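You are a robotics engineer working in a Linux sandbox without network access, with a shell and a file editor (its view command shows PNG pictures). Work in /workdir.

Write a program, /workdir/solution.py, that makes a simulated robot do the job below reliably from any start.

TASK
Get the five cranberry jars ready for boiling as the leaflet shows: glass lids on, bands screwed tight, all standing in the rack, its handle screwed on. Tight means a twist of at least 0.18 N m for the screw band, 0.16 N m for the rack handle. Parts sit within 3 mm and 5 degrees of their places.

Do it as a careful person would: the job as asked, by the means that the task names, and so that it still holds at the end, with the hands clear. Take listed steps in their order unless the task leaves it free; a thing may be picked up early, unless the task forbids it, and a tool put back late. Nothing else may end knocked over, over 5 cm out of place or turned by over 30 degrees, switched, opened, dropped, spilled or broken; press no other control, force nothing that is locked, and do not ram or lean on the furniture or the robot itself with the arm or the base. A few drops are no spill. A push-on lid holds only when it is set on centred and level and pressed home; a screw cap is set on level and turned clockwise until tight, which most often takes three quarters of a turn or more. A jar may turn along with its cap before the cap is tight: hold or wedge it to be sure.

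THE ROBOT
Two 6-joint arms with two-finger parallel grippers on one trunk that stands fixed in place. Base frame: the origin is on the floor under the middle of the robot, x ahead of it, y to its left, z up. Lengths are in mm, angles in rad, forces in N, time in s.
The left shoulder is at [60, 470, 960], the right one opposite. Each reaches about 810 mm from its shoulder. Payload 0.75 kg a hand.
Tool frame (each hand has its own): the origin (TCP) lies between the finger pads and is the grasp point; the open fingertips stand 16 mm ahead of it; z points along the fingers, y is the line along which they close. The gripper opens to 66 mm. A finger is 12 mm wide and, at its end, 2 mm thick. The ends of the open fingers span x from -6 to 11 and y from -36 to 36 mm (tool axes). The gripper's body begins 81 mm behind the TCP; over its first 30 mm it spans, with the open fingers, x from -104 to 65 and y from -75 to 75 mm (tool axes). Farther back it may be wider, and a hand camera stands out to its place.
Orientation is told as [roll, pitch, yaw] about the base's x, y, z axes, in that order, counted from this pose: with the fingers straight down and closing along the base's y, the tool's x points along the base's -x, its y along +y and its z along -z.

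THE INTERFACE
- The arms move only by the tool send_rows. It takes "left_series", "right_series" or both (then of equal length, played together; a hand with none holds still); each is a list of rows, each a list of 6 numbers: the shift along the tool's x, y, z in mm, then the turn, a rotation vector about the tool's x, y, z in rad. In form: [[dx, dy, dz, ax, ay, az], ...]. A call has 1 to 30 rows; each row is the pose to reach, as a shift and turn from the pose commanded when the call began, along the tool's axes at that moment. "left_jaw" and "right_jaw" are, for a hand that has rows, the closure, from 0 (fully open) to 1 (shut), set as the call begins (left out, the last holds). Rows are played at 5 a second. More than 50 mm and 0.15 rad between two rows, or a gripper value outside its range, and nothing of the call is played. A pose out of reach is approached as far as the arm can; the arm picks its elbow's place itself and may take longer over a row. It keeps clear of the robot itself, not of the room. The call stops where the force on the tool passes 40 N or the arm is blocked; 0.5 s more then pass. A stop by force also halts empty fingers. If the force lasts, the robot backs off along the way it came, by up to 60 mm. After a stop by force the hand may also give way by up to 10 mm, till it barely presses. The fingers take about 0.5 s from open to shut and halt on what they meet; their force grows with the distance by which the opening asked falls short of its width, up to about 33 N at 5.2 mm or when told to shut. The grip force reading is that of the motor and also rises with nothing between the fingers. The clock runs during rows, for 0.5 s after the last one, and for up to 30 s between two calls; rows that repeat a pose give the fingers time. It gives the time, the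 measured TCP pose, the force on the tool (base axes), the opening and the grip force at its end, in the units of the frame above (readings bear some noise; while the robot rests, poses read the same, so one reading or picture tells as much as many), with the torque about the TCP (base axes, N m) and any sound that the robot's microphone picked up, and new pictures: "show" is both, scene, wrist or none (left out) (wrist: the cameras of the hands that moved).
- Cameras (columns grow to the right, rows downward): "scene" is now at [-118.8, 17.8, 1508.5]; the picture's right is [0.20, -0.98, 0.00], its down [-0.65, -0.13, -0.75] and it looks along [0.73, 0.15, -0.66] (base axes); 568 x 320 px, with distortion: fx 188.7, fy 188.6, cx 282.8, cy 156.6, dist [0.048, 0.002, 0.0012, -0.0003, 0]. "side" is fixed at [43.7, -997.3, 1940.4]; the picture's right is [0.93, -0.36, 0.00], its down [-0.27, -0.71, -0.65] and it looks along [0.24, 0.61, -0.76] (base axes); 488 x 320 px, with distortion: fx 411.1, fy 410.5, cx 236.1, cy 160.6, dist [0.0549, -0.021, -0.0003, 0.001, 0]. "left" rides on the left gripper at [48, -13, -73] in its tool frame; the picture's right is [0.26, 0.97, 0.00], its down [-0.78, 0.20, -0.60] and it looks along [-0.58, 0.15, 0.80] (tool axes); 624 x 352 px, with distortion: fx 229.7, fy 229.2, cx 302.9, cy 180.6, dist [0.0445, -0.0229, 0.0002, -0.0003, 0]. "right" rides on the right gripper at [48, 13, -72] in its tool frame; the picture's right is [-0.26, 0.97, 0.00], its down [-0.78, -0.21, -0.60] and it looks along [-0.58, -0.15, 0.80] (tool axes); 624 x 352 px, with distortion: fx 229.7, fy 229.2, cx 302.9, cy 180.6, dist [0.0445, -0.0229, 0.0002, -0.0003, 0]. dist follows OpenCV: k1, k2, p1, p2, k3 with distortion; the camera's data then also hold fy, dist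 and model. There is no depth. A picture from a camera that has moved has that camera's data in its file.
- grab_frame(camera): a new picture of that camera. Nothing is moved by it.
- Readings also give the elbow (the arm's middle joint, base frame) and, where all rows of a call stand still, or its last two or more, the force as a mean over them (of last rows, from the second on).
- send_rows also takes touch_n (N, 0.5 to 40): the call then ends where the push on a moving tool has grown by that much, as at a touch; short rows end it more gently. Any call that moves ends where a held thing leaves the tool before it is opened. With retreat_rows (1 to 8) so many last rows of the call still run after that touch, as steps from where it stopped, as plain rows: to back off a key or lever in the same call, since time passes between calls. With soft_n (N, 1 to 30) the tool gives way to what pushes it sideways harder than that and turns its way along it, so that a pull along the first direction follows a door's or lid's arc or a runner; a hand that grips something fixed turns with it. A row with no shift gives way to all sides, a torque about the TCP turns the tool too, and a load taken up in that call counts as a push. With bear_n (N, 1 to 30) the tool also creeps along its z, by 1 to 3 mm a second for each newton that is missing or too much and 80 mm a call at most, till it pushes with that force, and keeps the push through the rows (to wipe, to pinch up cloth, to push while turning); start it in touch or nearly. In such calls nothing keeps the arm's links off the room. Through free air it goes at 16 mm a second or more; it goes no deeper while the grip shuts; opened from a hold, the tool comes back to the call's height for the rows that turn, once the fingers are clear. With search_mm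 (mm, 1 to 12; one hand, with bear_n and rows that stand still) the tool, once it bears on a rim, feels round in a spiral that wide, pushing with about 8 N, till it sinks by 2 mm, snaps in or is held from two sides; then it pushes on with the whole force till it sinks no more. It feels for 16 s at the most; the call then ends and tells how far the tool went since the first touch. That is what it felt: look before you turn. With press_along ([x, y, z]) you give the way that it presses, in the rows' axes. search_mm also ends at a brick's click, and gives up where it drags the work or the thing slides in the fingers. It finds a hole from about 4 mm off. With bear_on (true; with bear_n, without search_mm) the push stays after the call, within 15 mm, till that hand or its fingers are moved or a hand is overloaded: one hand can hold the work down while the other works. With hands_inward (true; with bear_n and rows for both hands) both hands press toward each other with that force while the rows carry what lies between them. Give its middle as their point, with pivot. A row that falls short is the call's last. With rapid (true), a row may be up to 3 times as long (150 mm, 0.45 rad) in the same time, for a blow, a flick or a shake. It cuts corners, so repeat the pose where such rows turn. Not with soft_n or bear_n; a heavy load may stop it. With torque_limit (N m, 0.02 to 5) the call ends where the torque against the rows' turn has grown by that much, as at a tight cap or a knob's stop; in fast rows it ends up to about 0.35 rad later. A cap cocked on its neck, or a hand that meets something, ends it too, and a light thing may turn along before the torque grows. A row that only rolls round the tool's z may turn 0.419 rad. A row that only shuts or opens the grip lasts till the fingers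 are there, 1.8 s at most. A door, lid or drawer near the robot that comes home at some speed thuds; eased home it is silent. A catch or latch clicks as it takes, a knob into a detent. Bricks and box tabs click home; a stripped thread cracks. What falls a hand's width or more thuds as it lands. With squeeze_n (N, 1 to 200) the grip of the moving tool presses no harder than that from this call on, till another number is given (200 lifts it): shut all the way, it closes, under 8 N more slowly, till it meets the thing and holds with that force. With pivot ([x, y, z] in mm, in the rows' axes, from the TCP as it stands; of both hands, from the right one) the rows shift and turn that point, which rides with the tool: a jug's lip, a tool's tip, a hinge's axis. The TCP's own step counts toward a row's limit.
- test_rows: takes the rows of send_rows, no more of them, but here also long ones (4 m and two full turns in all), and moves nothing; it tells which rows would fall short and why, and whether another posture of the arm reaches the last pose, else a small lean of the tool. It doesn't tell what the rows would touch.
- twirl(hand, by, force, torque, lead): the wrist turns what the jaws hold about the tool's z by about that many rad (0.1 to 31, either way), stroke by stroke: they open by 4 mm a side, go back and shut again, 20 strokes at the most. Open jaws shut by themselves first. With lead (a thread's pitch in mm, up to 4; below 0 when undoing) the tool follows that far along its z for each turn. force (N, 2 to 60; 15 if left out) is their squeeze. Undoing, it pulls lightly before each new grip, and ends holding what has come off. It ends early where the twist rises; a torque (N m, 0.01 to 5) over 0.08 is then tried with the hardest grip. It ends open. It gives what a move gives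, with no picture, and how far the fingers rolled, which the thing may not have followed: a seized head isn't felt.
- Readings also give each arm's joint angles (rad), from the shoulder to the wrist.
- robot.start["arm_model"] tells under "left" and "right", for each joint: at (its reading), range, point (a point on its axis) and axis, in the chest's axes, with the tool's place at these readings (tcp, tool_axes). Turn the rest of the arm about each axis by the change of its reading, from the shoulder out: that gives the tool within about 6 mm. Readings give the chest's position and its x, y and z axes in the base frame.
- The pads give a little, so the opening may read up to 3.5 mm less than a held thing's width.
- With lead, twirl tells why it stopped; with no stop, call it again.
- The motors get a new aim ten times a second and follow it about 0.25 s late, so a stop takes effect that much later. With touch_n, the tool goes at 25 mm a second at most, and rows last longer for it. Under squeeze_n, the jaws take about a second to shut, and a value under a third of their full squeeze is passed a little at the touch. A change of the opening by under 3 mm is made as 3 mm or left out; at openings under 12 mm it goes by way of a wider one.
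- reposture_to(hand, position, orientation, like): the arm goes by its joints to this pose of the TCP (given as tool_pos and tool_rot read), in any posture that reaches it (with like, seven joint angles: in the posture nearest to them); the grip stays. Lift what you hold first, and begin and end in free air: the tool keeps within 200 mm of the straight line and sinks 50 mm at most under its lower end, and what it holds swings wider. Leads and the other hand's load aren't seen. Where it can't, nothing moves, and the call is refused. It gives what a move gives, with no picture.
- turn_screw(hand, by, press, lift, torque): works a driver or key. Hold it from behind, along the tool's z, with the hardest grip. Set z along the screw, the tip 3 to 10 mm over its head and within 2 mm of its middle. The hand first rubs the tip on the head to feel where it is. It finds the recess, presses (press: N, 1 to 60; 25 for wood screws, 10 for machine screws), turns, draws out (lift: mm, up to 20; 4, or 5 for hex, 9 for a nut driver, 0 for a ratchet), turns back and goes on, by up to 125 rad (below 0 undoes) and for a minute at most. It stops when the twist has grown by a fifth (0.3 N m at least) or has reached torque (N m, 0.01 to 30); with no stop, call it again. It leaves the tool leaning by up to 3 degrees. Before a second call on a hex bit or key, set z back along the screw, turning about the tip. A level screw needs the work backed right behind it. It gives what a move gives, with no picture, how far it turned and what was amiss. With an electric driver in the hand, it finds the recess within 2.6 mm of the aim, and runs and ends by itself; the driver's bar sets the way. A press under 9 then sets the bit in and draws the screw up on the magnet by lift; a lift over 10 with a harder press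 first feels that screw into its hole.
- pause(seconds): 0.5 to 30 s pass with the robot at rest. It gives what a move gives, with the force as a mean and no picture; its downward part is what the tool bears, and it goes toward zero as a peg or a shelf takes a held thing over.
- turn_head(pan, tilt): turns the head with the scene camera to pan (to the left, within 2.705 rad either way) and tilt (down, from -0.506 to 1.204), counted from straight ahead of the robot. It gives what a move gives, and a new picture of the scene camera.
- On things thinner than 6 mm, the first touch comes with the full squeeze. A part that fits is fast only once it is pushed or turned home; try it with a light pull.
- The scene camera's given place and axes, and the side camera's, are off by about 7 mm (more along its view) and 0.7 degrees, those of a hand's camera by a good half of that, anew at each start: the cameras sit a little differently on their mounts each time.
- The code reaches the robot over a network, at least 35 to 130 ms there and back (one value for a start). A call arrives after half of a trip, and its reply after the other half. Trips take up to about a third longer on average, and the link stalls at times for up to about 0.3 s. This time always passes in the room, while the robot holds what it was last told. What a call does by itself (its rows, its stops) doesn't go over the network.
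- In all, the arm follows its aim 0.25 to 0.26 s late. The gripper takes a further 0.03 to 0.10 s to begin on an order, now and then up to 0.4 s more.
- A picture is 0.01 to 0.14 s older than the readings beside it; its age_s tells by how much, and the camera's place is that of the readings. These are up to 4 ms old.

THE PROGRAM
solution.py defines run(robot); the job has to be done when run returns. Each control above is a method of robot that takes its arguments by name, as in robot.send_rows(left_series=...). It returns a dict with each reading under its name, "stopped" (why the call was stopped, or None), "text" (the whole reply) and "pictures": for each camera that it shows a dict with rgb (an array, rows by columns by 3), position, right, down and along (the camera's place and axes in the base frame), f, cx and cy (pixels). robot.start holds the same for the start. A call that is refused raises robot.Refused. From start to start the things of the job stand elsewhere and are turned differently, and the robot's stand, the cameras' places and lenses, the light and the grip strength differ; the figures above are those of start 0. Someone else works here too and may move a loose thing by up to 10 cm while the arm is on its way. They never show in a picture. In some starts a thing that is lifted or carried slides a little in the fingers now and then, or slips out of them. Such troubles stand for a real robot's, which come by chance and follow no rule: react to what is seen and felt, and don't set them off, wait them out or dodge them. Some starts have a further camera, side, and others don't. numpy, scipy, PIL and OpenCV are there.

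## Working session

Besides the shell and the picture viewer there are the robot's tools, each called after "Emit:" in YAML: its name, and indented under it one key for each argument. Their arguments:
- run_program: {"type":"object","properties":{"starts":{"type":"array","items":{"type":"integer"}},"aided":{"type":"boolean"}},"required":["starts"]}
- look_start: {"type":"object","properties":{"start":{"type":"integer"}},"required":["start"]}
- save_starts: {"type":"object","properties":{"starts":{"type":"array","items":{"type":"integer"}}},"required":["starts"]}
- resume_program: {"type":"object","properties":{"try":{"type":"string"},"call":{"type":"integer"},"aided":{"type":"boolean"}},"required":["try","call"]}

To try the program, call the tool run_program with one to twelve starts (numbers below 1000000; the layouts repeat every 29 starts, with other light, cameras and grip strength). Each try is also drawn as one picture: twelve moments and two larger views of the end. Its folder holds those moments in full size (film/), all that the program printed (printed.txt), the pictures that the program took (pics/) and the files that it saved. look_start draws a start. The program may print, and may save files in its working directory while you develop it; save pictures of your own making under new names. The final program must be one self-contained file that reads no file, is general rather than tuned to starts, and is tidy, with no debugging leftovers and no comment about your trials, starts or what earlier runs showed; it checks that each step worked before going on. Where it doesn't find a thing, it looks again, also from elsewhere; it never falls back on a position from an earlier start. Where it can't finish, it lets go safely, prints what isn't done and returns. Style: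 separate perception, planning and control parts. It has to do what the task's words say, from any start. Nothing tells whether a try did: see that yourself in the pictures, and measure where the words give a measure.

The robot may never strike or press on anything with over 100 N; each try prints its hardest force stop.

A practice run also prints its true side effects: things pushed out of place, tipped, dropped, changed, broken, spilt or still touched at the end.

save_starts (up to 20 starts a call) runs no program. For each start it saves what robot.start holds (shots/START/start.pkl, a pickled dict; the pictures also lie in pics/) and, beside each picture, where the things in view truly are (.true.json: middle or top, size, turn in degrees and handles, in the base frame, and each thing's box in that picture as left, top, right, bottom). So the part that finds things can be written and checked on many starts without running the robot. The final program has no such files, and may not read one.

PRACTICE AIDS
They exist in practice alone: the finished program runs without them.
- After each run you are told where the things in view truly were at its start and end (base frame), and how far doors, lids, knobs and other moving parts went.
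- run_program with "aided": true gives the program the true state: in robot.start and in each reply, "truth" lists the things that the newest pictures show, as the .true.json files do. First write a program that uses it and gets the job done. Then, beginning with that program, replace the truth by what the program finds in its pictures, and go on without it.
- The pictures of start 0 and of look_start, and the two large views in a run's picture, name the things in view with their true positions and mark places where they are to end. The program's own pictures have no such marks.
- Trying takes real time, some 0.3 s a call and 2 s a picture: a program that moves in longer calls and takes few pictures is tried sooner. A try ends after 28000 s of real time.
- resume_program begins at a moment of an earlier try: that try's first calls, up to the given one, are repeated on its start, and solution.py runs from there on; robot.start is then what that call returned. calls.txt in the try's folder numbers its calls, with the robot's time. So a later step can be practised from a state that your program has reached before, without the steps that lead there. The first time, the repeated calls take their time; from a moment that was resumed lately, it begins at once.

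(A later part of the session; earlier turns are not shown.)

View /workdir/view/a.png

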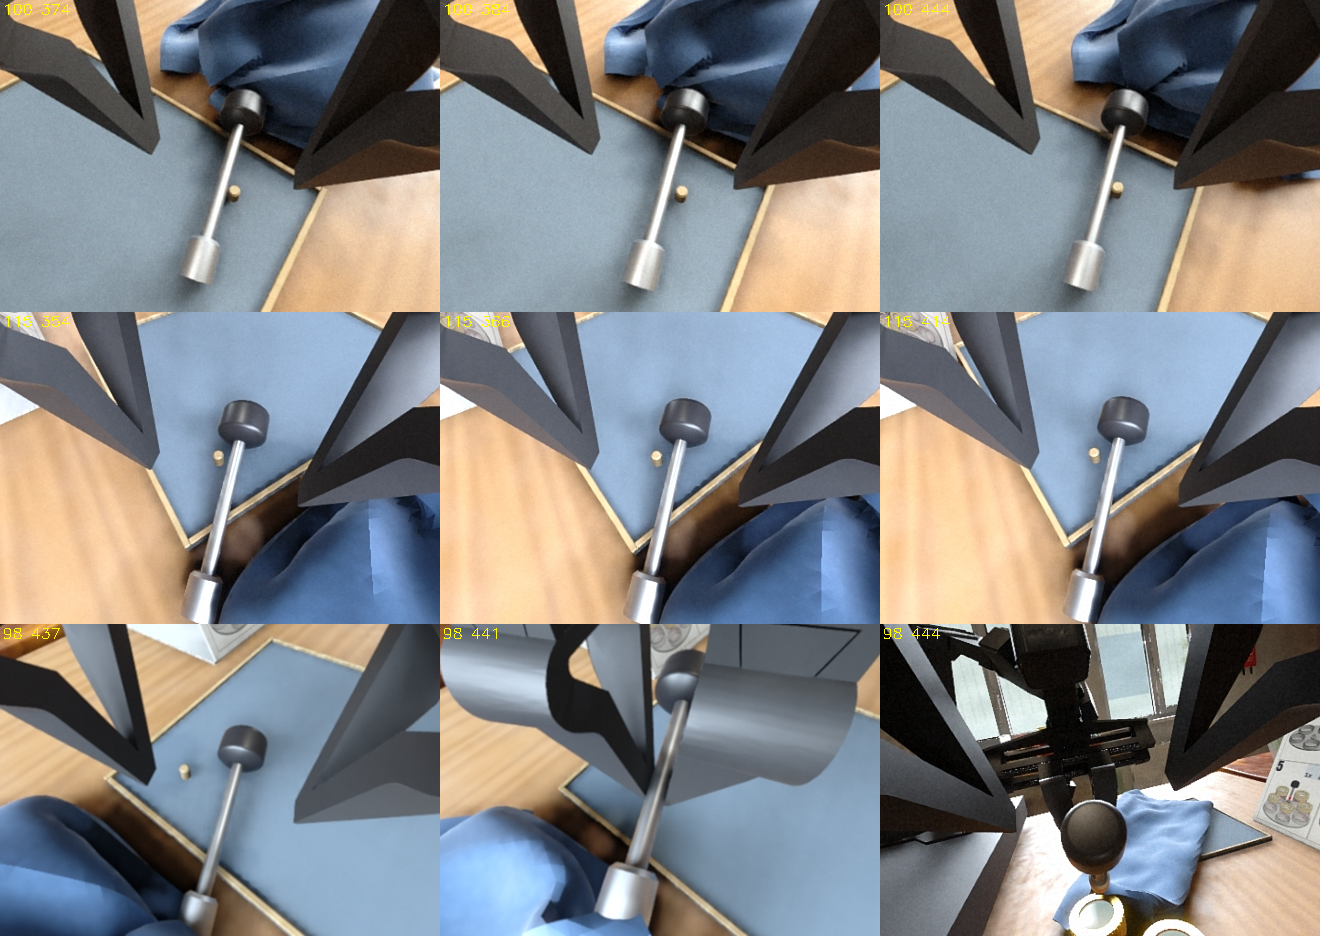

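```bash
cd /workdir; wc -l src/*.py; cat src/h_job.py
```

```text
   15 src/a_head.py
  154 src/b_model.py
  302 src/c_see.py
  234 src/d_find.py
  137 src/e_world.py
  234 src/f_plan.py
  234 src/g_arm.py
  494 src/h_job.py
 1804 total


# ======================================================================================
# Control: the job
# ======================================================================================

# How far a part sinks once it is in line with its seat, the height over its seat at which it still
# counts as sunk in, and the step of the search for that line.
Fit = namedtuple("Fit", "depth margin spacing")
FITS = {JAR: Fit(17.0, 6.0, 2.5), LID: Fit(4.8, 2.2, 2.0), BAND: Fit(10.0, 4.0, 1.8), HANDLE: Fit(8.5, 4.0, 2.0)}
SEATED = spread([2.5, 2.5, 2.5], 0.04)  # how far a part that was let go may be from its seat
STUD_TOP = 22.0
STEEPEST_HOLD = 0.25  # a part that had to be taken with more lean is set down and taken anew


class Job:
    """The leaflet's steps. Each is checked, and begun anew if it did not work."""

    def __init__(self, robot):
        state = dict(robot.start)
        self.arms = {side: Arm(robot, state, side) for side in SIDES}
        self.world = World()
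        self.handle_tight = False

    def work(self):
        self.attempt(self.survey)
        self.attempt(self.draw_rack)
        while min(self.world.rack.stages) < BANDED:
            self.attempt(self.bring_part, min(self.world.rack.stages) + 1)
        for well in sorted(range(5), key=lambda well: -self.world.rack.part(well).foot[1]):
            if self.world.rack.stages[well] < TIGHT:
                self.attempt(self.tighten_band, well)
        self.attempt(self.tighten_handle, self.attempt(self.set_handle))

    def attempt(self, step, *arguments):
        reason = None
        for _ in range(10):
            try:
                if reason is not None:
                    self.free_hands()
                return step(*arguments)
            except Setback as setback:
                reason = setback
                print("Once more, as", reason)
        raise Impasse(reason)

    def unfinished(self):
        stages = self.world.rack.stages if self.world.rack else (EMPTY,) * 5
        tasks = {FILLED: "jars to stand in the rack", COVERED: "lids to put on", BANDED: "bands to put on",
                 TIGHT: "bands to screw tight"}
        counts = {task: sum(reached < stage for reached in stages) for stage, task in tasks.items()}
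        counts["handle to screw on"] = int(not self.handle_tight)
        return [f"{count} {task}" for task, count in counts.items() if count]

    # Moving about

    def way(self, arm, position, axes):
        points = hand_points(OPEN if arm.held is None else arm.width)
        if arm.held is not None:
            points = np.vstack([points, held_points(arm.held)])
        step = 34.0 if arm.held is None else 28.0
        return plan_way(arm.side, arm.joints, position, axes, points, self.world.obstacles(), step)

    def park(self, arm):
        position, axes = parking(arm.side)
        if np.linalg.norm(arm.pose[0] - position) > 40:
            arm.follow(self.way(arm, position, axes))

    def take_arm(self, side):
        """That arm, once the other one is out of its way."""
        self.park(self.arms[OTHER[side]])
        return self.arms[side]

    def look(self, arm, position, axes):
        return arm.view_after(self.way(arm, position, axes), opening=OPEN if arm.held is None else None)

    def views_around(self):
        """Pictures of the whole table, one after the other, and then once more with the wrists turned."""
        for yaw in (0.0, 0.8):
            for side in SIDES:
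                near = [view_of(side, np.array([250.0, y * OUTWARD[side], 0.0]), 230.0) for y in (330, 100)]
                for position, axes in lookouts(side) + near:
                    yield self.look(self.take_arm(side), position, axes @ turn(yaw * OUTWARD[side] * UP))

    # Taking and letting go

    def take(self, arm, position, axes, grip, opening=OPEN):
        """Lower the open fingers round a thing and close them."""
        tips, start = position + axes @ FINGERTIP, arm.pose
        arm.move(position + 5 * UP, axes, step=10.0, opening=opening)
        left = arm.point(FINGERTIP)[2] - tips[2]
        for _ in range(2):
            if 1.5 < left < 11 or (left < 11 and gap(arm.point(FINGERTIP), tips) > 2.5):
                left = arm.lower(FINGERTIP, tips)
        if left < grip.slack:
            arm.grip(0.0)
            if arm.holds(grip):
                return
            arm.grip(opening)
        arm.move(*start)
        raise Setback("the fingers did not get round the thing")

    def pick_up(self, arm, thing, position, axes, grip, opening=OPEN):
        self.take(arm, position, axes, grip, opening)
        held = thing.in_frame(*arm.pose)
        held.foot[1], held.axis = 0.0, unit(held.axis * [1, 0, 1])
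        arm.held, arm.held_width = held, arm.width

    def let_go(self, arm, opening=OPEN):
        """Open the fingers, draw them back and look at what they held."""
        position, axes = arm.pose
        arm.grip(opening)
        return arm.view_after(joint_line(arm.side, arm.joints, position - STAND_OFF * axes[:, 2], axes, 12.0))

    def set_aside(self, arm):
        """Stand what the hand holds on a free spot of the table. Gives it as it then stands."""
        held, obstacles = arm.held, self.world.obstacles()
        spot = free_spot(arm.side, obstacles)
        axes = plan_setting(arm.side, held, spot, obstacles)[1] if held.axis[2] < -0.5 else fingers_down(azimuth(arm.side, spot))
        points = held_points(held)
        lowest = points[(points @ axes.T)[:, 2].argmin()]
        position = spot - axes @ held.at(held.shape.height / 2) * FLAT - (axes @ lowest)[2] * UP
        arm.follow(self.way(arm, position + 30 * UP, axes))
        arm.move(position + 8 * UP, axes, step=7.0)
        arm.lower(lowest, position + axes @ lowest - 2.5 * UP)
        thing = held.from_frame(*arm.pose)
        self.let_go(arm)
        if thing.shape is HANDLE:
            self.world.handle = thing
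        else:
            self.world.loose.append(thing)
        return thing

    def free_hands(self):
        """After a setback: set down what is held, bar the upright handle, and look at the table under the hands."""
        for arm in self.arms.values():
            if arm.held is None and arm.width < OPEN - 10 and self.world.rack is not None:
                arm.grip(OPEN)
                self.world.notice(self.look(arm, *view_of(arm.side, arm.pose[0])))
            elif arm.held is not None and not (arm.held.shape is HANDLE and arm.held.axis[2] < -0.5):
                self.set_aside(arm)

    # The rack

    def survey(self):
        views = []
        for side in reversed(SIDES):
            arm, replies = self.take_arm(side), []
            for pose in lookouts(side):
                self.look(arm, *pose)
                replies.append(dict(arm.state))
            calibrate_mount(arm.calibration, [View(arm.calibration, reply) for reply in replies])
            views += [View(arm.calibration, reply) for reply in replies]
        self.world = World()
        self.world.survey(views)
        if self.world.rack is None:
            raise Setback("the rack was not seen")

    def look_for_rack(self, arm):
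        """Look for the rack from above, and if need be from around. Gives the view that shows it."""
        for offset in (0 * X, 80 * X, 80 * Y, -80 * Y):
            view = self.look(arm, *view_of(arm.side, self.world.rack.foot + offset, 230.0))
            if self.world.follow_rack(view):
                return view
        raise Setback("the rack is not where it was")

    def draw_rack(self):
        """Draw the rack by the collar of its stud out from between the trays, and turn one well away from the robot."""
        world = self.world
        arm = self.take_arm(nearer_side(world.rack.foot))
        for _ in range(3):
            expected = world.rack.foot
            position, axes = plan_rack_grasp(arm.side, expected)
            if not world.follow_rack(self.look(arm, position - 70 * axes[:, 2], axes)):
                self.look_for_rack(arm)
            elif gap(world.rack.foot, expected) < 10:
                break
        else:
            raise Setback("the rack does not keep its place")
        self.take(arm, *plan_rack_grasp(arm.side, world.rack.foot), GRIPS[RACK], opening=46.0)
        twist = -wrap(world.rack.yaw, 0.4 * np.pi)
        axes = fingers_down(azimuth(arm.side, world.rack.foot) + twist)
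        for leg in range(3):
            reached = arm.point(FINGERTIP)
            centre = (reached + (RACK_PLACE - reached) * X, RACK_PLACE, 2 * RACK_PLACE - reached)[leg]  # the drag holds the arm back
            if arm.holds(GRIPS[RACK]):
                tips = centre * FLAT + (TABLE + GRIPS[RACK].height - 1) * UP
                arm.move(tips - axes @ FINGERTIP, axes, step=14.0, swing=0.04, touching=True)
        world.rack = replace(world.rack, foot=arm.point(FINGERTIP) * FLAT + TABLE * UP, yaw=world.rack.yaw + twist)
        arm.relax()
        self.let_go(arm, 46.0)
        self.look_for_rack(arm)
        if gap(world.rack.foot, RACK_PLACE) > 18:
            raise Setback("the rack did not follow the hand")

    # Jars, lids and bands

    def next_part(self, shape):
        """The loose part of that shape that is nearest to the rack."""
        def known():
            return [thing for thing in self.world.loose if thing.shape is shape]

        views = self.views_around()
        while not known():
            view = next(views, None)
            if view is None:
                raise Impasse(f"no loose {shape.name} was found")
            self.world.notice(view)
        return min(known(), key=lambda thing: gap(thing.foot, self.world.rack.foot))

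    def bring_part(self, stage):
        world = self.world
        thing = self.next_part(STAGES[stage][0])
        arm = self.take_arm(nearer_side(thing.foot))
        well = choose_well(world.rack, stage, thing, arm.side)
        self.fetch(arm, thing, world.rack.part(well, stage).foot)
        if abs(arm.held.axis[0]) > STEEPEST_HOLD:
            self.fetch(arm, self.set_aside(arm), world.rack.part(well, stage).foot)
        try:
            seat = self.insert(arm, lambda: self.aim_at_well(arm, well, stage))
            if not sits_right(world.measure_part(self.let_go(arm), well, stage, SEATED), seat):
                raise Setback(f"the {thing.shape.name} is not seen to sit right")
        except Setback:
            if not world.on_rack(arm.pose[0]) or not self.well_has_reached(arm, well, stage):
                raise
        world.advance(well, stage)

    def well_has_reached(self, arm, well, stage):
        """Whether two more views show the part of a stage in its place. If it sits askew, it counts as loose."""
        self.free_hands()
        parts = list(self.parts_seen(arm, well, stage))
        seat = self.world.rack_for(arm.side).part(well, stage).foot
        if len(parts) == 2 and any(sits_right(part, seat) for part in parts):
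            return True
        self.world.loose += parts[1:]
        return False

    def parts_seen(self, arm, well, stage):
        """The part of a stage as the views from two sides of its well show it, if they do."""
        for yaw in (0.7, -0.7):
            view = self.look(arm, *view_of(arm.side, self.world.rack.part(well).foot, 150.0, yaw))
            self.world.follow_rack(view)
            part = self.world.measure_part(view, well, stage, SEATED)
            if part is not None:
                yield part

    def fetch(self, arm, thing, seat):
        """Look at a loose part from close by, and take it if it is still there."""
        world, grasp = self.world, None
        for _ in range(4):
            before, grasp = grasp, plan_grasp(arm.side, thing, seat, world.obstacles(but=thing))
            if grasp is None:
                raise Impasse(f"a {thing.shape.name} is out of reach")
            position, axes = grasp
            if before is not None and gap(position, before[0]) < 10 and np.abs(axes - before[1]).max() < 0.25:
                break
            view = self.look(arm, position - STAND_OFF * axes[:, 2], axes)
            seen = world.measure(view, thing)
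            if seen is None:
                world.loose.remove(thing)
                world.notice(view)
                world.notice(self.look(arm, *view_of(arm.side, thing.foot)))
                raise Setback(f"the {thing.shape.name} is not where it was")
            thing.foot = seen.foot
            world.notice(view)
        self.pick_up(arm, thing, *grasp, GRIPS[thing.shape])
        world.loose.remove(thing)

    def aim_at_well(self, arm, well, stage):
        """Look at the held part and at what it is to sit on. Gives its seat, if need be from the rack's place alone."""
        world, rack_is_checked = self.world, False
        viewpoint = np.array([0.0, 0.0, 45.0] if stage == FILLED else [6.0, -58.0 * OUTWARD[arm.side], 50.0])
        for _ in range(4):
            expected = world.rack_for(arm.side).part(well, stage).foot
            setting = plan_setting(arm.side, arm.held, expected, world.obstacles(but=well))
            if setting is None:
                raise Setback("the well is out of reach with this grasp")
            position, axes = setting
            view = self.look(arm, position - axes @ viewpoint, axes)
            arm.held = view.held = measure_held([view], arm.held)
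            seat = world.measure_seat(view, well, stage)
            if seat is not None and gap(seat, expected) < 10:
                return seat
            if seat is None and rack_is_checked:
                return expected
            self.look_for_rack(arm)
            rack_is_checked = True
        raise Setback("the seat is not seen")

    def insert(self, arm, aim):
        """Lower the held part onto the seat that `aim` finds, trying round it until the part sinks in.

        Once a whole ring of places has been tried, the lowest level that the part got to counts as its seat.
        """
        (depth, margin, spacing), lowest = FITS[arm.held.shape], np.inf
        for count, offset in enumerate(probing_pattern(spacing)):
            if count % 3 == 0:
                seat = aim()
                foot, axes = arm.held.foot, upright(arm.held, arm.pose[1])
                above = [seat + (depth + height) * UP - axes @ foot for height in (16, 7)]
                path = joint_line(arm.side, arm.joints, above[0], axes, 14.0)
                arm.follow(path + joint_line(arm.side, path[-1], above[1], axes, 5.0))
            arm.lower(foot, seat + offset + (depth - 7.5) * UP)
            for _ in range(2):
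                if 1.5 < arm.point(foot)[2] - seat[2] < max(depth - 3, margin):
                    arm.lower(foot, seat + offset - 2.5 * UP)
            rest = arm.point(foot)[2] - seat[2]
            if rest < margin or (count >= 10 and rest < min(lowest + 1, margin + 3)):
                return seat
            lowest = min(lowest, rest)
            arm.hoist(foot, seat[2] + depth + 8)
        raise Setback(f"the {arm.held.shape.name} does not sink in")

    # Screwing

    def regrip(self, arm, centre, grip):
        """Open the fingers, turn the wrist back and take hold again at the centre."""
        arm.grip(min(OPEN, grip.width + 24))
        if arm.roll_left() < 3.0:
            arm.wind_back()
        if arm.point(ON_AXIS)[2] < centre[2] - 3:
            arm.hoist(ON_AXIS, centre[2] + 6)
            arm.lower(ON_AXIS, centre)
        arm.trim(ON_AXIS, centre)
        arm.grip(0.0)
        if not arm.holds(grip):
            raise Setback("the fingers lost what they were turning")

    def screw_tight(self, arm, centre, grip, force, strokes):
        """Turn what the fingers hold until it is tight. The pressing keeps what is under it from turning along."""
        stiff = False
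        for _ in range(strokes):
            if arm.roll_left() < 1.2 or arm.point(ON_AXIS)[2] < centre[2] - 4:
                self.regrip(arm, centre, grip)
            if stiff and arm.wrench(1.3 * force):
                return
            stiff = not stiff and arm.stroke(force)
        self.let_go(arm)
        raise Setback("the thread does not come tight")

    def tighten_band(self, well):
        world = self.world
        arm = self.take_arm(nearer_side(world.rack.part(well).foot))
        for _ in range(4):
            expected = world.rack.part(well).foot
            axes = wound_back(arm.side, expected)
            view = self.look(arm, expected + (GRIPS[BAND].height + STAND_OFF) * UP - axes @ FINGERTIP, axes)
            before = world.measure_part(view, well, BANDED, spread([2.5, 2.5, 2.5], 0.02))
            if before is not None and gap(before.foot, expected) < 10:
                break
            self.look_for_rack(arm)
        else:
            raise Setback("the band is not seen on its jar")
        centre = before.foot * FLAT + (world.floor(arm.side) + STAGES[BANDED][1] + GRIPS[BAND].height) * UP
        self.take(arm, centre - axes @ ON_AXIS, axes, GRIPS[BAND])
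        self.screw_tight(arm, centre, GRIPS[BAND], 15.0, 9)
        after = world.measure_part(self.let_go(arm), well, TIGHT, SEATED) or next(self.parts_seen(arm, well, TIGHT), None)
        if after is None or after.foot[2] > max(before.foot[2] - 3, world.floor(arm.side) + STAGES[TIGHT][1] + 2.3):
            raise Setback("the band is not seen to have gone down its thread")
        world.advance(well, TIGHT)

    # The handle

    def locate_handle(self):
        """The handle as it shows from above. If it is not where it was, the hands look round for it."""
        world, views = self.world, self.views_around()
        while True:
            if world.handle is not None:
                middle, height = world.handle.at(ROD_GRIP.height), world.handle.at(KNOB)[2] - TABLE + 130
                arm = self.take_arm(nearer_side(middle))
                if world.seek_handle([self.look(arm, *view_of(arm.side, middle, height, yaw)) for yaw in (-0.7, 0.7)]):
                    return world.handle
            view = next(views, None)
            if view is None:
                raise Impasse("the handle was not found")
            world.seek_handle([view])

    def fetch_handle(self):
        """Take the handle by its knob: directly if it stands, else by way of the other hand. Gives the arm."""
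        handle = self.locate_handle()
        standing = handle.axis[2] > 0.7
        arm = self.take_arm(nearer_side(handle.at(ROD_GRIP.height)))
        plan = plan_standing_grasp if standing else plan_rod_grasp
        position, axes = plan(arm.side, handle)
        view = self.look(arm, position - STAND_OFF * axes[:, 2], axes)
        handle = fit_handle([view], handle, spread([3.0, 3.0, 1.0], 0.012, 0.0 if standing else 0.04))
        if handle is None:
            raise Setback("the handle is not where it was")
        self.pick_up(arm, handle, *plan(arm.side, handle), *((GRIPS[HANDLE], OPEN) if standing else (ROD_GRIP, 32.0)))
        self.world.handle = None
        if standing:
            arm.shift(30 * UP, step=10.0)
            return arm
        if not socket_is_bare(self.look(arm, arm.pose[0] + 80 * UP, arm.pose[1])):
            self.free_socket(arm, handle)
        return self.hand_over(arm, self.arms[OTHER[arm.side]])

    def free_socket(self, arm, handle):
        """Shake off a cloth in which the socket sticks, over the place where both lay. The last of it is hard to see."""
        bare = 0
        for _ in range(25):
            bare = bare + 1 if socket_is_bare(self.look(arm, *plan_dangling(arm.side, arm.held, handle))) else 0
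            if bare == 6:
                return
            arm.flick(95 * arm.pose[1] @ arm.held.axis)

    def hand_over(self, giver, taker):
        giver.follow(self.way(giver, *plan_handover(giver.side, giver.held)))
        handle = giver.held.from_frame(*giver.pose)
        position, axes = plan_knob_grasp(taker.side, handle)
        taker.follow(self.way(taker, position - 120 * axes[:, 2], axes), opening=OPEN)
        view = taker.view_after(joint_line(taker.side, taker.joints, position - 45 * axes[:, 2], axes, 16.0))
        handle = measure_offered(view, handle, handle.at(ROD_GRIP.height), giver.pose[1][:, 1])
        position, axes = plan_knob_grasp(taker.side, handle)
        taker.move(position, axes, step=8.0)
        taker.grip(0.0)
        if not taker.holds(GRIPS[HANDLE]):
            taker.grip(OPEN)
            taker.shift(-100 * axes[:, 2])
            self.park(taker)
            raise Setback("the knob was missed")
        held = handle.in_frame(*taker.pose)
        held.foot[1], held.axis = 0.0, unit(held.axis * [1, 0, 1])
        giver.grip(40.0)
        taker.held, taker.held_width = held, taker.width
        giver.shift(-70 * giver.pose[1][:, 2], step=15.0)
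        self.park(giver)
        return taker

    def aim_at_stud(self, arm):
        """Look at the held handle over the bare table and over the rack. Gives the seat of its socket."""
        world = self.world
        for _ in range(3):
            expected, views = world.rack.foot, []
            for offset in (150 * OUTWARD[arm.side] * Y - 20 * X, 0 * X):
                spot = expected * FLAT + offset + (TABLE + 100) * UP
                axes = upright(arm.held, wound_back(arm.side, spot))
                views.append(self.look(arm, spot - axes @ arm.held.foot, axes))
            arm.held = measure_held(views, arm.held)
            if not world.follow_rack(views[-1]):
                self.look_for_rack(arm)
            elif gap(world.rack.foot, expected) < 10:
                return world.rack_for(arm.side).at(STUD_TOP - FITS[HANDLE].depth)
        raise Setback("the stud is not seen")

    def set_handle(self):
        """Set the handle on the stud. It is let go only once a light pull shows that its thread has caught."""
        arm = next((arm for arm in self.arms.values() if arm.held is not None), None) or self.fetch_handle()
        seat = self.insert(arm, lambda: self.aim_at_stud(arm))
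        arm.stroke(7.0)
        height = arm.point(ON_AXIS)[2]
        arm.hoist(ON_AXIS, height + 13, touching=True)
        if arm.point(ON_AXIS)[2] > height + 3.5:
            raise Setback("the handle's thread has not caught")
        arm.relax()
        self.world.handle = Thing(HANDLE, seat)
        self.let_go(arm)
        return arm

    def tighten_handle(self, arm):
        world = self.world
        for _ in range(4):
            world.handle.foot = world.rack.foot * FLAT + world.handle.foot[2] * UP
            centre, axes = world.handle.at(GRIPS[HANDLE].height), wound_back(arm.side, world.rack.foot)
            if not world.follow_rack(self.look(arm, centre + STAND_OFF * UP - axes @ ON_AXIS, axes)):
                self.look_for_rack(arm)
            if gap(world.rack.foot, centre) < 4:
                break
        self.take(arm, centre - axes @ ON_AXIS, axes, GRIPS[HANDLE])
        self.screw_tight(arm, centre, GRIPS[HANDLE], 7.0, 12)
        self.let_go(arm)
        self.handle_tight = True

    def leave(self):
        """Set down what is still held, and take the hands clear."""
        for arm in sorted(self.arms.values(), key=lambda arm: abs(arm.pose[0][1])):
            try:
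                if arm.held is not None:
                    self.set_aside(arm)
                arm.grip(OPEN)
                self.park(arm)
            except Setback as reason:
                print(f"The {arm.side} hand could not be taken clear: {reason}")


def run(robot):
    job = Job(robot)
    try:
        job.work()
    except Impasse as reason:
        print("Stopping, as", reason)
    job.leave()
    left = job.unfinished()
    print("Not done: " + ", ".join(left) if left else "Done: five closed jars stand in the rack, and its handle is on.")
```

```bash
cd /workdir; cat src/f_plan.py src/e_world.py
```

```text
# ======================================================================================
# Planning: grasps, places and ways
# ======================================================================================

REACH = 588.0  # from shoulder to wrist, with the elbow still bent
ROLL_LIMIT = 2.95
OPEN = 66.0
STAND_OFF = 48.0  # how far behind a grasp the hand stops to look
RACK_PLACE = np.array([301.0, 5.0, TABLE])  # where both hands reach the wells with nearly upright fingers

# How a thing is held: the fingertips' height over its foot, by how much they may fall short of
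# that, and the opening that the jaws then read.
Grip = namedtuple("Grip", "height slack width")
GRIPS = {JAR: Grip(38.0, 8.0, 53.1), LID: Grip(9.0, 3.5, 47.1), BAND: Grip(6.0, 6.0, 54.2), RACK: Grip(3.5, 8.0, 21.0),
         HANDLE: Grip(105.0, 6.0, 32.2)}
ROD_GRIP = Grip(50.0, 7.0, 5.8)
ON_AXIS = FINGERTIP * [0.25, 1, 1]  # where the fingers hold what the wrist is to turn


def azimuth(side, point):
    return bearing(point - SHOULDER[side])


def nearer_side(point):
    return "left" if point[1] >= 0 else "right"


def parking(side):
    position = np.array([290.0, 440.0 * OUTWARD[side], 1020.0])
    return position, fingers_down(azimuth(side, position))


def lookouts(side):
    """Poses from which a hand camera sees its half of the table, with the wrist turned in many ways."""
    edge = 520.0 if side == "left" else 400.0
    poses = []
    for x, y, z, lean, yaw in ((540, edge, 975, 0, -1.6), (410, 210, 980, 0, 0.2), (420, 40, 950, 0, -0.1),
                               (380, 0, 980, 0.15, 0.9), (390, edge - 230, 1010, 0, 0.7)):
        position = np.array([x, y * OUTWARD[side], z], float)
        toward = azimuth(side, position)
        poses.append((position, fingers_down(toward + yaw * OUTWARD[side], lean, toward)))
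    return poses


def view_of(side, point, height=190.0, yaw=0.0):
    """A pose from which the hand camera looks down on a point, past the open fingers."""
    toward = azimuth(side, point)
    position = point * FLAT + (TABLE + height) * UP - 15 * heading(toward + yaw)
    return position, fingers_down(toward + yaw, lean_for(side, position, toward, 0.0), toward)


def in_reach(side, position, axes, back=STAND_OFF, reach=REACH):
    wrists = position - np.outer([HAND, HAND + back], axes[:, 2])
    return np.linalg.norm(wrists - SHOULDER[side], axis=1).max() <= reach


def lean_for(side, position, toward, back=STAND_OFF, reach=REACH):
    """The least lean of the fingers to a compass angle with which the TCP gets to a position."""
    return next((lean for lean in np.arange(0, 0.8, 0.02)
                 if in_reach(side, position, fingers_down(toward, lean, toward), back, reach)), 0.8)


def hand_points(opening):
    """Points on the outside of the fingers, the camera and the gripper's body, in the tool frame."""
    half = opening / 2
    sections = ((15, half + 3, -2, 9), (-5, half + 10, -8, 13), (-25, half + 17, -15, 17), (-50, half + 32, -24, 24),
                (-62, 38, 30, 72), (-81, 75, -104, 65))
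    return np.array([[x, y * sign, z] for z, y, back, front in sections
                     for x in np.linspace(back, front, 2 + (front - back) // 35) for sign in (-1, 0, 1) if sign or z < -60])


def held_points(held):
    """Points on the outside of a thing in the hand, in the tool frame."""
    across = unit(np.cross(held.axis, Y))
    rim = [np.cos(angle) * across + np.sin(angle) * Y for angle in np.arange(0, 2 * np.pi, np.pi / 6)]
    rings = held.shape.rings + ((held.shape.rings[0][0], 0.0, "all"),)
    return np.array([held.at(height) + radius * out for radius, height, _ in rings for out in rim])


def clearance(points, obstacles):
    """The least distance of points from the cylinders, and from the upright things behind the workspace."""
    beside = np.linalg.norm(points[:, None, :2] - obstacles[:, :2], axis=2) - obstacles[:, 2]
    behind = WORKSPACE[1][0] + 10 + 0.5 * (points[:, 2] - TABLE) - points[:, 0]
    return min(np.maximum(beside, points[:, 2:] - obstacles[:, 3]).min(initial=np.inf), behind.min())


def easiest(side, poses, opening, obstacles):
    """Of the poses in reach, the one that best unites room for the hand with an unstrained wrist."""
    def strain(pose):
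        position, axes = pose
        room = clearance(position + hand_points(opening) @ axes.T, obstacles)
        _, _, _, _, bend, roll = inverse(side, *pose)
        return 1.5 * max(0.0, 12 - room) + 25 * np.arccos(min(1.0, -axes[2, 2])) + 2 * abs(roll) + 40 * max(0.0, 0.6 - bend)

    return min((pose for pose in poses if in_reach(side, *pose, reach=REACH + 6)), key=strain, default=None)


def plan_grasp(side, thing, seat, obstacles):
    """The tool's pose for taking a standing thing such that it can also be set on `seat`."""
    height = GRIPS[thing.shape].height
    point, target = thing.at(height), seat + (height + FINGERTIP[2]) * UP
    least = lean_for(side, target, azimuth(side, seat))
    poses = []
    for yaw in azimuth(side, point) + np.linspace(-1.6, 1.6, 33):
        lean = max(least, lean_for(side, point - fingers_down(yaw) @ FINGERTIP * [1, 1, 0.8], yaw))
        axes = fingers_down(yaw, lean, yaw)
        poses.append((point + 3 * np.sin(lean) * UP - axes @ FINGERTIP, axes))
    return easiest(side, poses, OPEN, obstacles)


def plan_rack_grasp(side, centre):
    """The tool's pose for taking the rack by the collar of its stud."""
    point, toward = centre * FLAT + (TABLE + GRIPS[RACK].height) * UP, azimuth(side, centre)
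    axes = fingers_down(toward, lean_for(side, point + FINGERTIP[2] * UP, toward), toward)
    return point - axes @ FINGERTIP, axes


def plan_standing_grasp(side, handle):
    """The tool's pose for taking the standing handle by its knob, as upright as can be."""
    point, toward = handle.at(GRIPS[HANDLE].height), azimuth(side, handle.foot)
    axes = fingers_down(toward, lean_for(side, point + FINGERTIP[2] * UP, toward, 20.0, REACH + 8), toward)
    return point - axes @ ON_AXIS, axes


def plan_rod_grasp(side, handle):
    """The tool's pose for taking the lying handle by its rod, with the camera over the socket."""
    point, toward = handle.at(ROD_GRIP.height) - 7.5 * UP, azimuth(side, handle.foot)
    yaw = toward + np.clip(wrap(bearing(handle.axis) - toward), -ROLL_LIMIT, ROLL_LIMIT)
    axes = fingers_down(yaw, lean_for(side, point + FINGERTIP[2] * UP, toward), toward)
    return point - axes @ FINGERTIP, axes


def choose_well(rack, stage, thing, side):
    """Jars fill the far wells first, so that none is carried over another; other parts go to the arm's side."""
    wells = [well for well in range(5) if rack.stages[well] == stage - 1]
    if stage == FILLED:
        return max(wells, key=lambda well: gap(rack.part(well).foot, thing.foot))
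    return min(wells, key=lambda well: gap(rack.part(well).foot, SHOULDER[side]))


def free_spot(side, obstacles):
    """A place on the bare table, on that arm's side, that is far from all things."""
    spots = [np.array([315.0, y * OUTWARD[side], TABLE]) for y in (210, 250, 290, 330, 370)]
    return max(spots, key=lambda spot: min(70.0, clearance(spot[None], obstacles)))


def upright(held, axes):
    """Tool axes near the given ones in which the held thing stands upright."""
    tilt = np.cross(axes @ held.axis, UP)
    return turn(unit(tilt) * np.arcsin(min(1.0, np.linalg.norm(tilt)))) @ axes


def plan_setting(side, held, seat, obstacles):
    """The tool's pose for setting the held thing upright on a seat."""
    turns = [upright(held, fingers_down(yaw)) for yaw in azimuth(side, seat) + np.linspace(-1.6, 1.6, 33)]
    return easiest(side, [(seat - axes @ held.foot, axes) for axes in turns], OPEN, obstacles)


def wound_back(side, point):
    """Upright tool axes from which the wrist can roll clockwise for nearly a full turn."""
    return fingers_down(azimuth(side, point) + ROLL_LIMIT - 0.08)


def plan_dangling(side, held, handle):
    """The tool's pose for holding the handle up over the place where it lay, with its outer end downward."""
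    axes = turn(-1.05 * OUTWARD[side] * X) @ plan_rod_grasp(side, handle)[1]
    return handle.foot + [-40.0, 25.0 * OUTWARD[side], 150.0] - axes @ held.foot, axes


def plan_handover(side, held):
    """The tool's pose for offering to the other hand the knob of the handle that it holds by the rod."""
    inward = -OUTWARD[side] * np.pi / 2
    axes = fingers_down(inward, np.pi / 4, inward) @ turn(np.cross(held.axis, -X))
    return np.array([330.0, -30.0 * OUTWARD[side], 960.0]) - axes @ held.at(KNOB), axes


def plan_knob_grasp(side, handle):
    """The tool's pose for taking the offered handle by its knob, in line with its rod."""
    inward = -OUTWARD[side] * np.pi / 2
    axes = fingers_down(inward, np.pi / 4, inward)
    axes = turn(np.cross(axes[:, 2], -handle.axis)) @ axes
    return handle.at(GRIPS[HANDLE].height) - axes @ ON_AXIS, axes


def joint_line(side, joints, position, axes, step, swing=0.1):
    """Joint angles along a straight way of the tool, in steps of that length and angle at most."""
    start, start_axes = forward(side, joints)
    roll = inverse(side, position, axes)[5]

    def joints_at(share):
        along = unit(start_axes[:, 2] + share * (axes[:, 2] - start_axes[:, 2]))
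        across = unit(np.cross(Y, along))
        wrist = start + share * (position - start) - HAND * along - SHOULDER[side]
        wrist *= min(1.0, (REACH + 10) / np.linalg.norm(wrist))
        arm = inverse(side, SHOULDER[side] + wrist + HAND * along, np.c_[across, np.cross(along, across), along])
        return np.r_[arm[:5], joints[5] + share * (roll - joints[5])]

    count = int(np.linalg.norm(position - start) / step) + 1
    for _ in range(6):
        path = [joints_at(share) for share in np.arange(1, count + 1) / count]
        frames = [start_axes] + [forward(side, pose)[1] for pose in path]
        widest = max(np.linalg.norm(turn_of(a.T @ b)) for a, b in zip(frames, frames[1:]))
        if widest <= swing:
            break
        count = min(int(count * widest / swing) + 1, 150)
    return path


def plan_way(side, joints, position, axes, points, obstacles, step):
    """Joint angles that take the tool up, across and down, with its `points` clear of all things."""
    height = -np.inf
    for pose in joint_line(side, joints, position, axes, 10.0, 0.08):
        tcp, turned = forward(side, pose)
        offsets = points @ turned.T
        near = np.linalg.norm((tcp + offsets)[:, None, :2] - obstacles[:, :2], axis=2) < obstacles[:, 2] + 12
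        floor = np.where(near, obstacles[:, 3] + 15, 0).max(axis=1, initial=TRAY + 28)
        height = max(height, (floor - offsets[:, 2]).max())
    start, start_axes = forward(side, joints)
    path = [joints]
    if start[2] < height - 2:
        path += joint_line(side, joints, start * FLAT + height * UP, start_axes, 20.0)
        path += path[-1:]
    path += joint_line(side, path[-1], position * FLAT + max(height, position[2]) * UP, axes, step)
    if position[2] < height - 2:
        path += path[-1:] + joint_line(side, path[-1], position, axes, 20.0)
    return path[1:]


def probing_pattern(spacing):
    """Offsets at which to try a part that has not sunk in, nearest first."""
    return [np.zeros(3)] * 4 + [ring * spacing * heading(angle) for ring, count in ((1, 6), (2, 8))
                                for angle in np.arange(count) * 2 * np.pi / count]


class World:
    """What is known of the things: the loose parts, the handle, and the rack with its contents."""

    def __init__(self):
        self.loose, self.handle, self.rack = [], None, None
        self.excess = {side: [0.0] for side in SIDES}  # by how much each arm measured the jars in the rack too high

    def floor(self, side):
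        """The height that the table has under the rack, as that arm measures it."""
        return TABLE + np.mean(self.excess[side])

    def rack_for(self, side):
        """The rack, standing level at the height that suits that arm."""
        return replace(self.rack, foot=self.rack.foot * FLAT + self.floor(side) * UP, axis=UP)

    def survey(self, views):
        """Calibrate both arms on these views, and take in the things on which several agree."""
        fixes = [fix for view in views for thing in detect(view, (JAR, LID, BAND)) + [find_rack(view, (EMPTY,) * 5)]
                 if thing is not None for fix in fixes_of(view, thing)]
        calibrations = {view.calibration.side: view.calibration for view in views}
        calibrate_joints([calibrations[side] for side in SIDES], fixes)
        racks = [find_rack(view, (EMPTY,) * 5, 0.3) for view in dict.fromkeys(fix.view for fix in fixes if fix.shape is WELL)]
        self.rack = max((rack for rack in racks if rack is not None), key=lambda rack: rack.match, default=None)
        places = [fix.view.camera.hit(fix.view.camera.axes @ fix.local, fix.height) for fix in fixes]
        groups = [(fix.shape, [there for other, there in zip(fixes, places) if other.shape is fix.shape and gap(here, there) < 8])
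                  for fix, here in zip(fixes, places) if fix.shape is not WELL]
        for shape, group in sorted(groups, key=lambda entry: -len(entry[1])):
            foot = np.mean(group, axis=0) * FLAT + TRAY * UP
            if len(group) > 1 and not self.on_rack(foot) and all(gap(foot, thing.foot) > 35 for thing in self.loose):
                self.loose.append(Thing(shape, foot))
        self.seek_handle(views)

    def on_rack(self, point):
        return self.rack is not None and gap(point, self.rack.foot) < RACK.radius

    def jars(self, but=None):
        """All jars, as they may hide other things."""
        return [thing for thing in self.loose if thing.shape is JAR and thing is not but] + (self.rack.jars() if self.rack else [])

    def seek_handle(self, views):
        self.handle = find_handle(views, self.loose + (self.rack.jars() if self.rack else []), self.handle)
        return self.handle

    def notice(self, view):
        """Take in the loose parts that a view shows from near by."""
        for thing in detect(view, (JAR, LID, BAND), 0.6):
            if self.on_rack(thing.foot) or not view.near(thing.foot):
                continue
            known = next((other for other in self.loose if gap(other.foot, thing.foot) < 35), None)
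            if known is None and view.shows(thing.at(thing.shape.height)[None], self.jars())[0]:
                self.loose.append(Thing(thing.shape, thing.foot * FLAT + TRAY * UP))
            elif known is not None and known.shape is thing.shape and gap(known.foot, thing.foot) > 8:
                known.foot = thing.foot * FLAT + TRAY * UP

    def measure(self, view, thing):
        """A loose part as a close view shows it, standing on tray or table; None if it is gone."""
        blocks = self.jars(but=thing)
        fit = track([view], thing, spread([4, 4, 4], 0.015), blocks=blocks, least=0.4)
        if not looks_right(view, fit):
            return None
        floor = min((TABLE, TRAY), key=lambda height: abs(height - fit.foot[2]))
        if abs(fit.foot[2] - floor) > 5:
            return fit
        top = view.camera.hit(fit.at(thing.shape.height) - view.camera.position, floor + thing.shape.height)
        return track([view], Thing(thing.shape, top - thing.shape.height * UP), spread([1, 1, 0]), (), blocks)

    def follow_rack(self, view):
        """Update the rack's place from a view; False if the view does not show it."""
        fit = track([view], self.rack_for(view.calibration.side), spread([3, 3, 1.1], 0.006, 0.03), least=0.12)
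        if not looks_right(view, fit):
            fit = find_rack(view, self.rack.stages, 0.3)
        self.rack = fit or self.rack
        return fit is not None

    def advance(self, well, stage):
        self.rack.stages = self.rack.stages[:well] + (stage,) + self.rack.stages[well + 1:]

    def obstacles(self, but=None):
        """Upright cylinders (x, y, radius, top) round all things but one, or all but one well."""
        things = [thing for thing in self.loose if thing is not but]
        if self.rack is not None:
            things += [self.rack.part(well) for well in range(5) if well != but]
        cylinders = [[*thing.foot[:2], max(thing.shape.radius, 27), thing.foot[2] + thing.shape.height] for thing in things]
        if self.handle is not None and self.handle is not but:
            cylinders += [[*self.handle.at(z)[:2], radius, self.handle.at(z)[2] + radius]
                          for z, radius in ((10, 12), (35, 10), (55, 10), (80, 10), (KNOB, 19))]
        return np.array(cylinders).reshape(-1, 4)

    def measure_part(self, view, well, stage, modes):
        """The uppermost part that a well holds at a stage, as a view shows it; None if it does not."""
        side = view.calibration.side
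        fit = track([view], self.rack_for(side).part(well, stage), modes, (3, 1.5), self.rack.jars(but=well), least=0.4)
        if not looks_right(view, fit):
            return None
        excess = fit.foot[2] - TABLE - STAGES[stage][1]
        if stage == FILLED and abs(excess) < 5:
            self.excess[side].append(excess)
        return fit

    def measure_seat(self, view, well, stage):
        """Where the part of a stage has to sit, from what a view shows below it; None if it does not."""
        if stage == FILLED:
            below = self.rack.part(well) if self.follow_rack(view) else None
        else:
            below = self.measure_part(view, well, stage - 1, spread([2.5, 2.5, 1.3 if stage == COVERED else 0.5]))
        return None if below is None else below.foot * FLAT + (self.floor(view.calibration.side) + STAGES[stage][1]) * UP


def measure_held(views, held):
    """A thing in the hand as the views show it. The pads keep it in their middle, but it may slide and pivot."""
    modes = np.diag([2.5, 0.5, 2.0, 0.012, 0.04, 0.0])[:5]
    fit = track(views, held, modes, in_hand=True, least=0.25)
    return fit if fit is not None and fit.match > 0.3 else held


def measure_offered(view, handle, pinch, hinge):
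    """The handle that the other hand holds out. It may have slid, and pivoted about the line between that hand's pads."""
    pivot = np.r_[np.cross(hinge, handle.at(HANDLE.height) - pinch), hinge]
    modes = np.vstack([spread([2.0, 2.0, 2.0], 0.01, 0.01), 0.08 * pivot, np.r_[3 * handle.axis, 0, 0, 0]])
    fits = [track([view], replace(handle, foot=pinch + turned @ (handle.foot - pinch), axis=turned @ handle.axis), modes)
            for turned in (turn(angle * hinge) for angle in (0.0, -0.2, 0.2, -0.4, 0.4, -0.6, 0.6))]
    return max((fit for fit in fits if fit is not None and fit.match > 0.25), key=lambda fit: fit.match, default=handle)


def socket_is_bare(view):
    """Whether the socket of the handle, which is held by its rod, shows steel and not blue cloth. The fingers tell what is grey."""
    points = np.array([view.held.at(height) + 8 * unit(aside * Y - UP) for height in range(2, 7) for aside in (-0.6, 0, 0.6)])
    socket, fingers = (np.median((colours[:, 2] - colours[:, 0]) / (colours.mean(1) + 5)) for colours in
                       (sample(view.colour, view.calibration.mount.project(points)), view.colour[view.free == 0]))
    return socket < fingers + 0.28


def sits_right(part, seat):
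    """Whether a part that was seen stands level on its seat."""
    return part is not None and gap(part.foot, seat) < 4.5 and -5.5 < part.foot[2] - seat[2] < 3.5 and part.axis[2] > np.cos(0.1)
```

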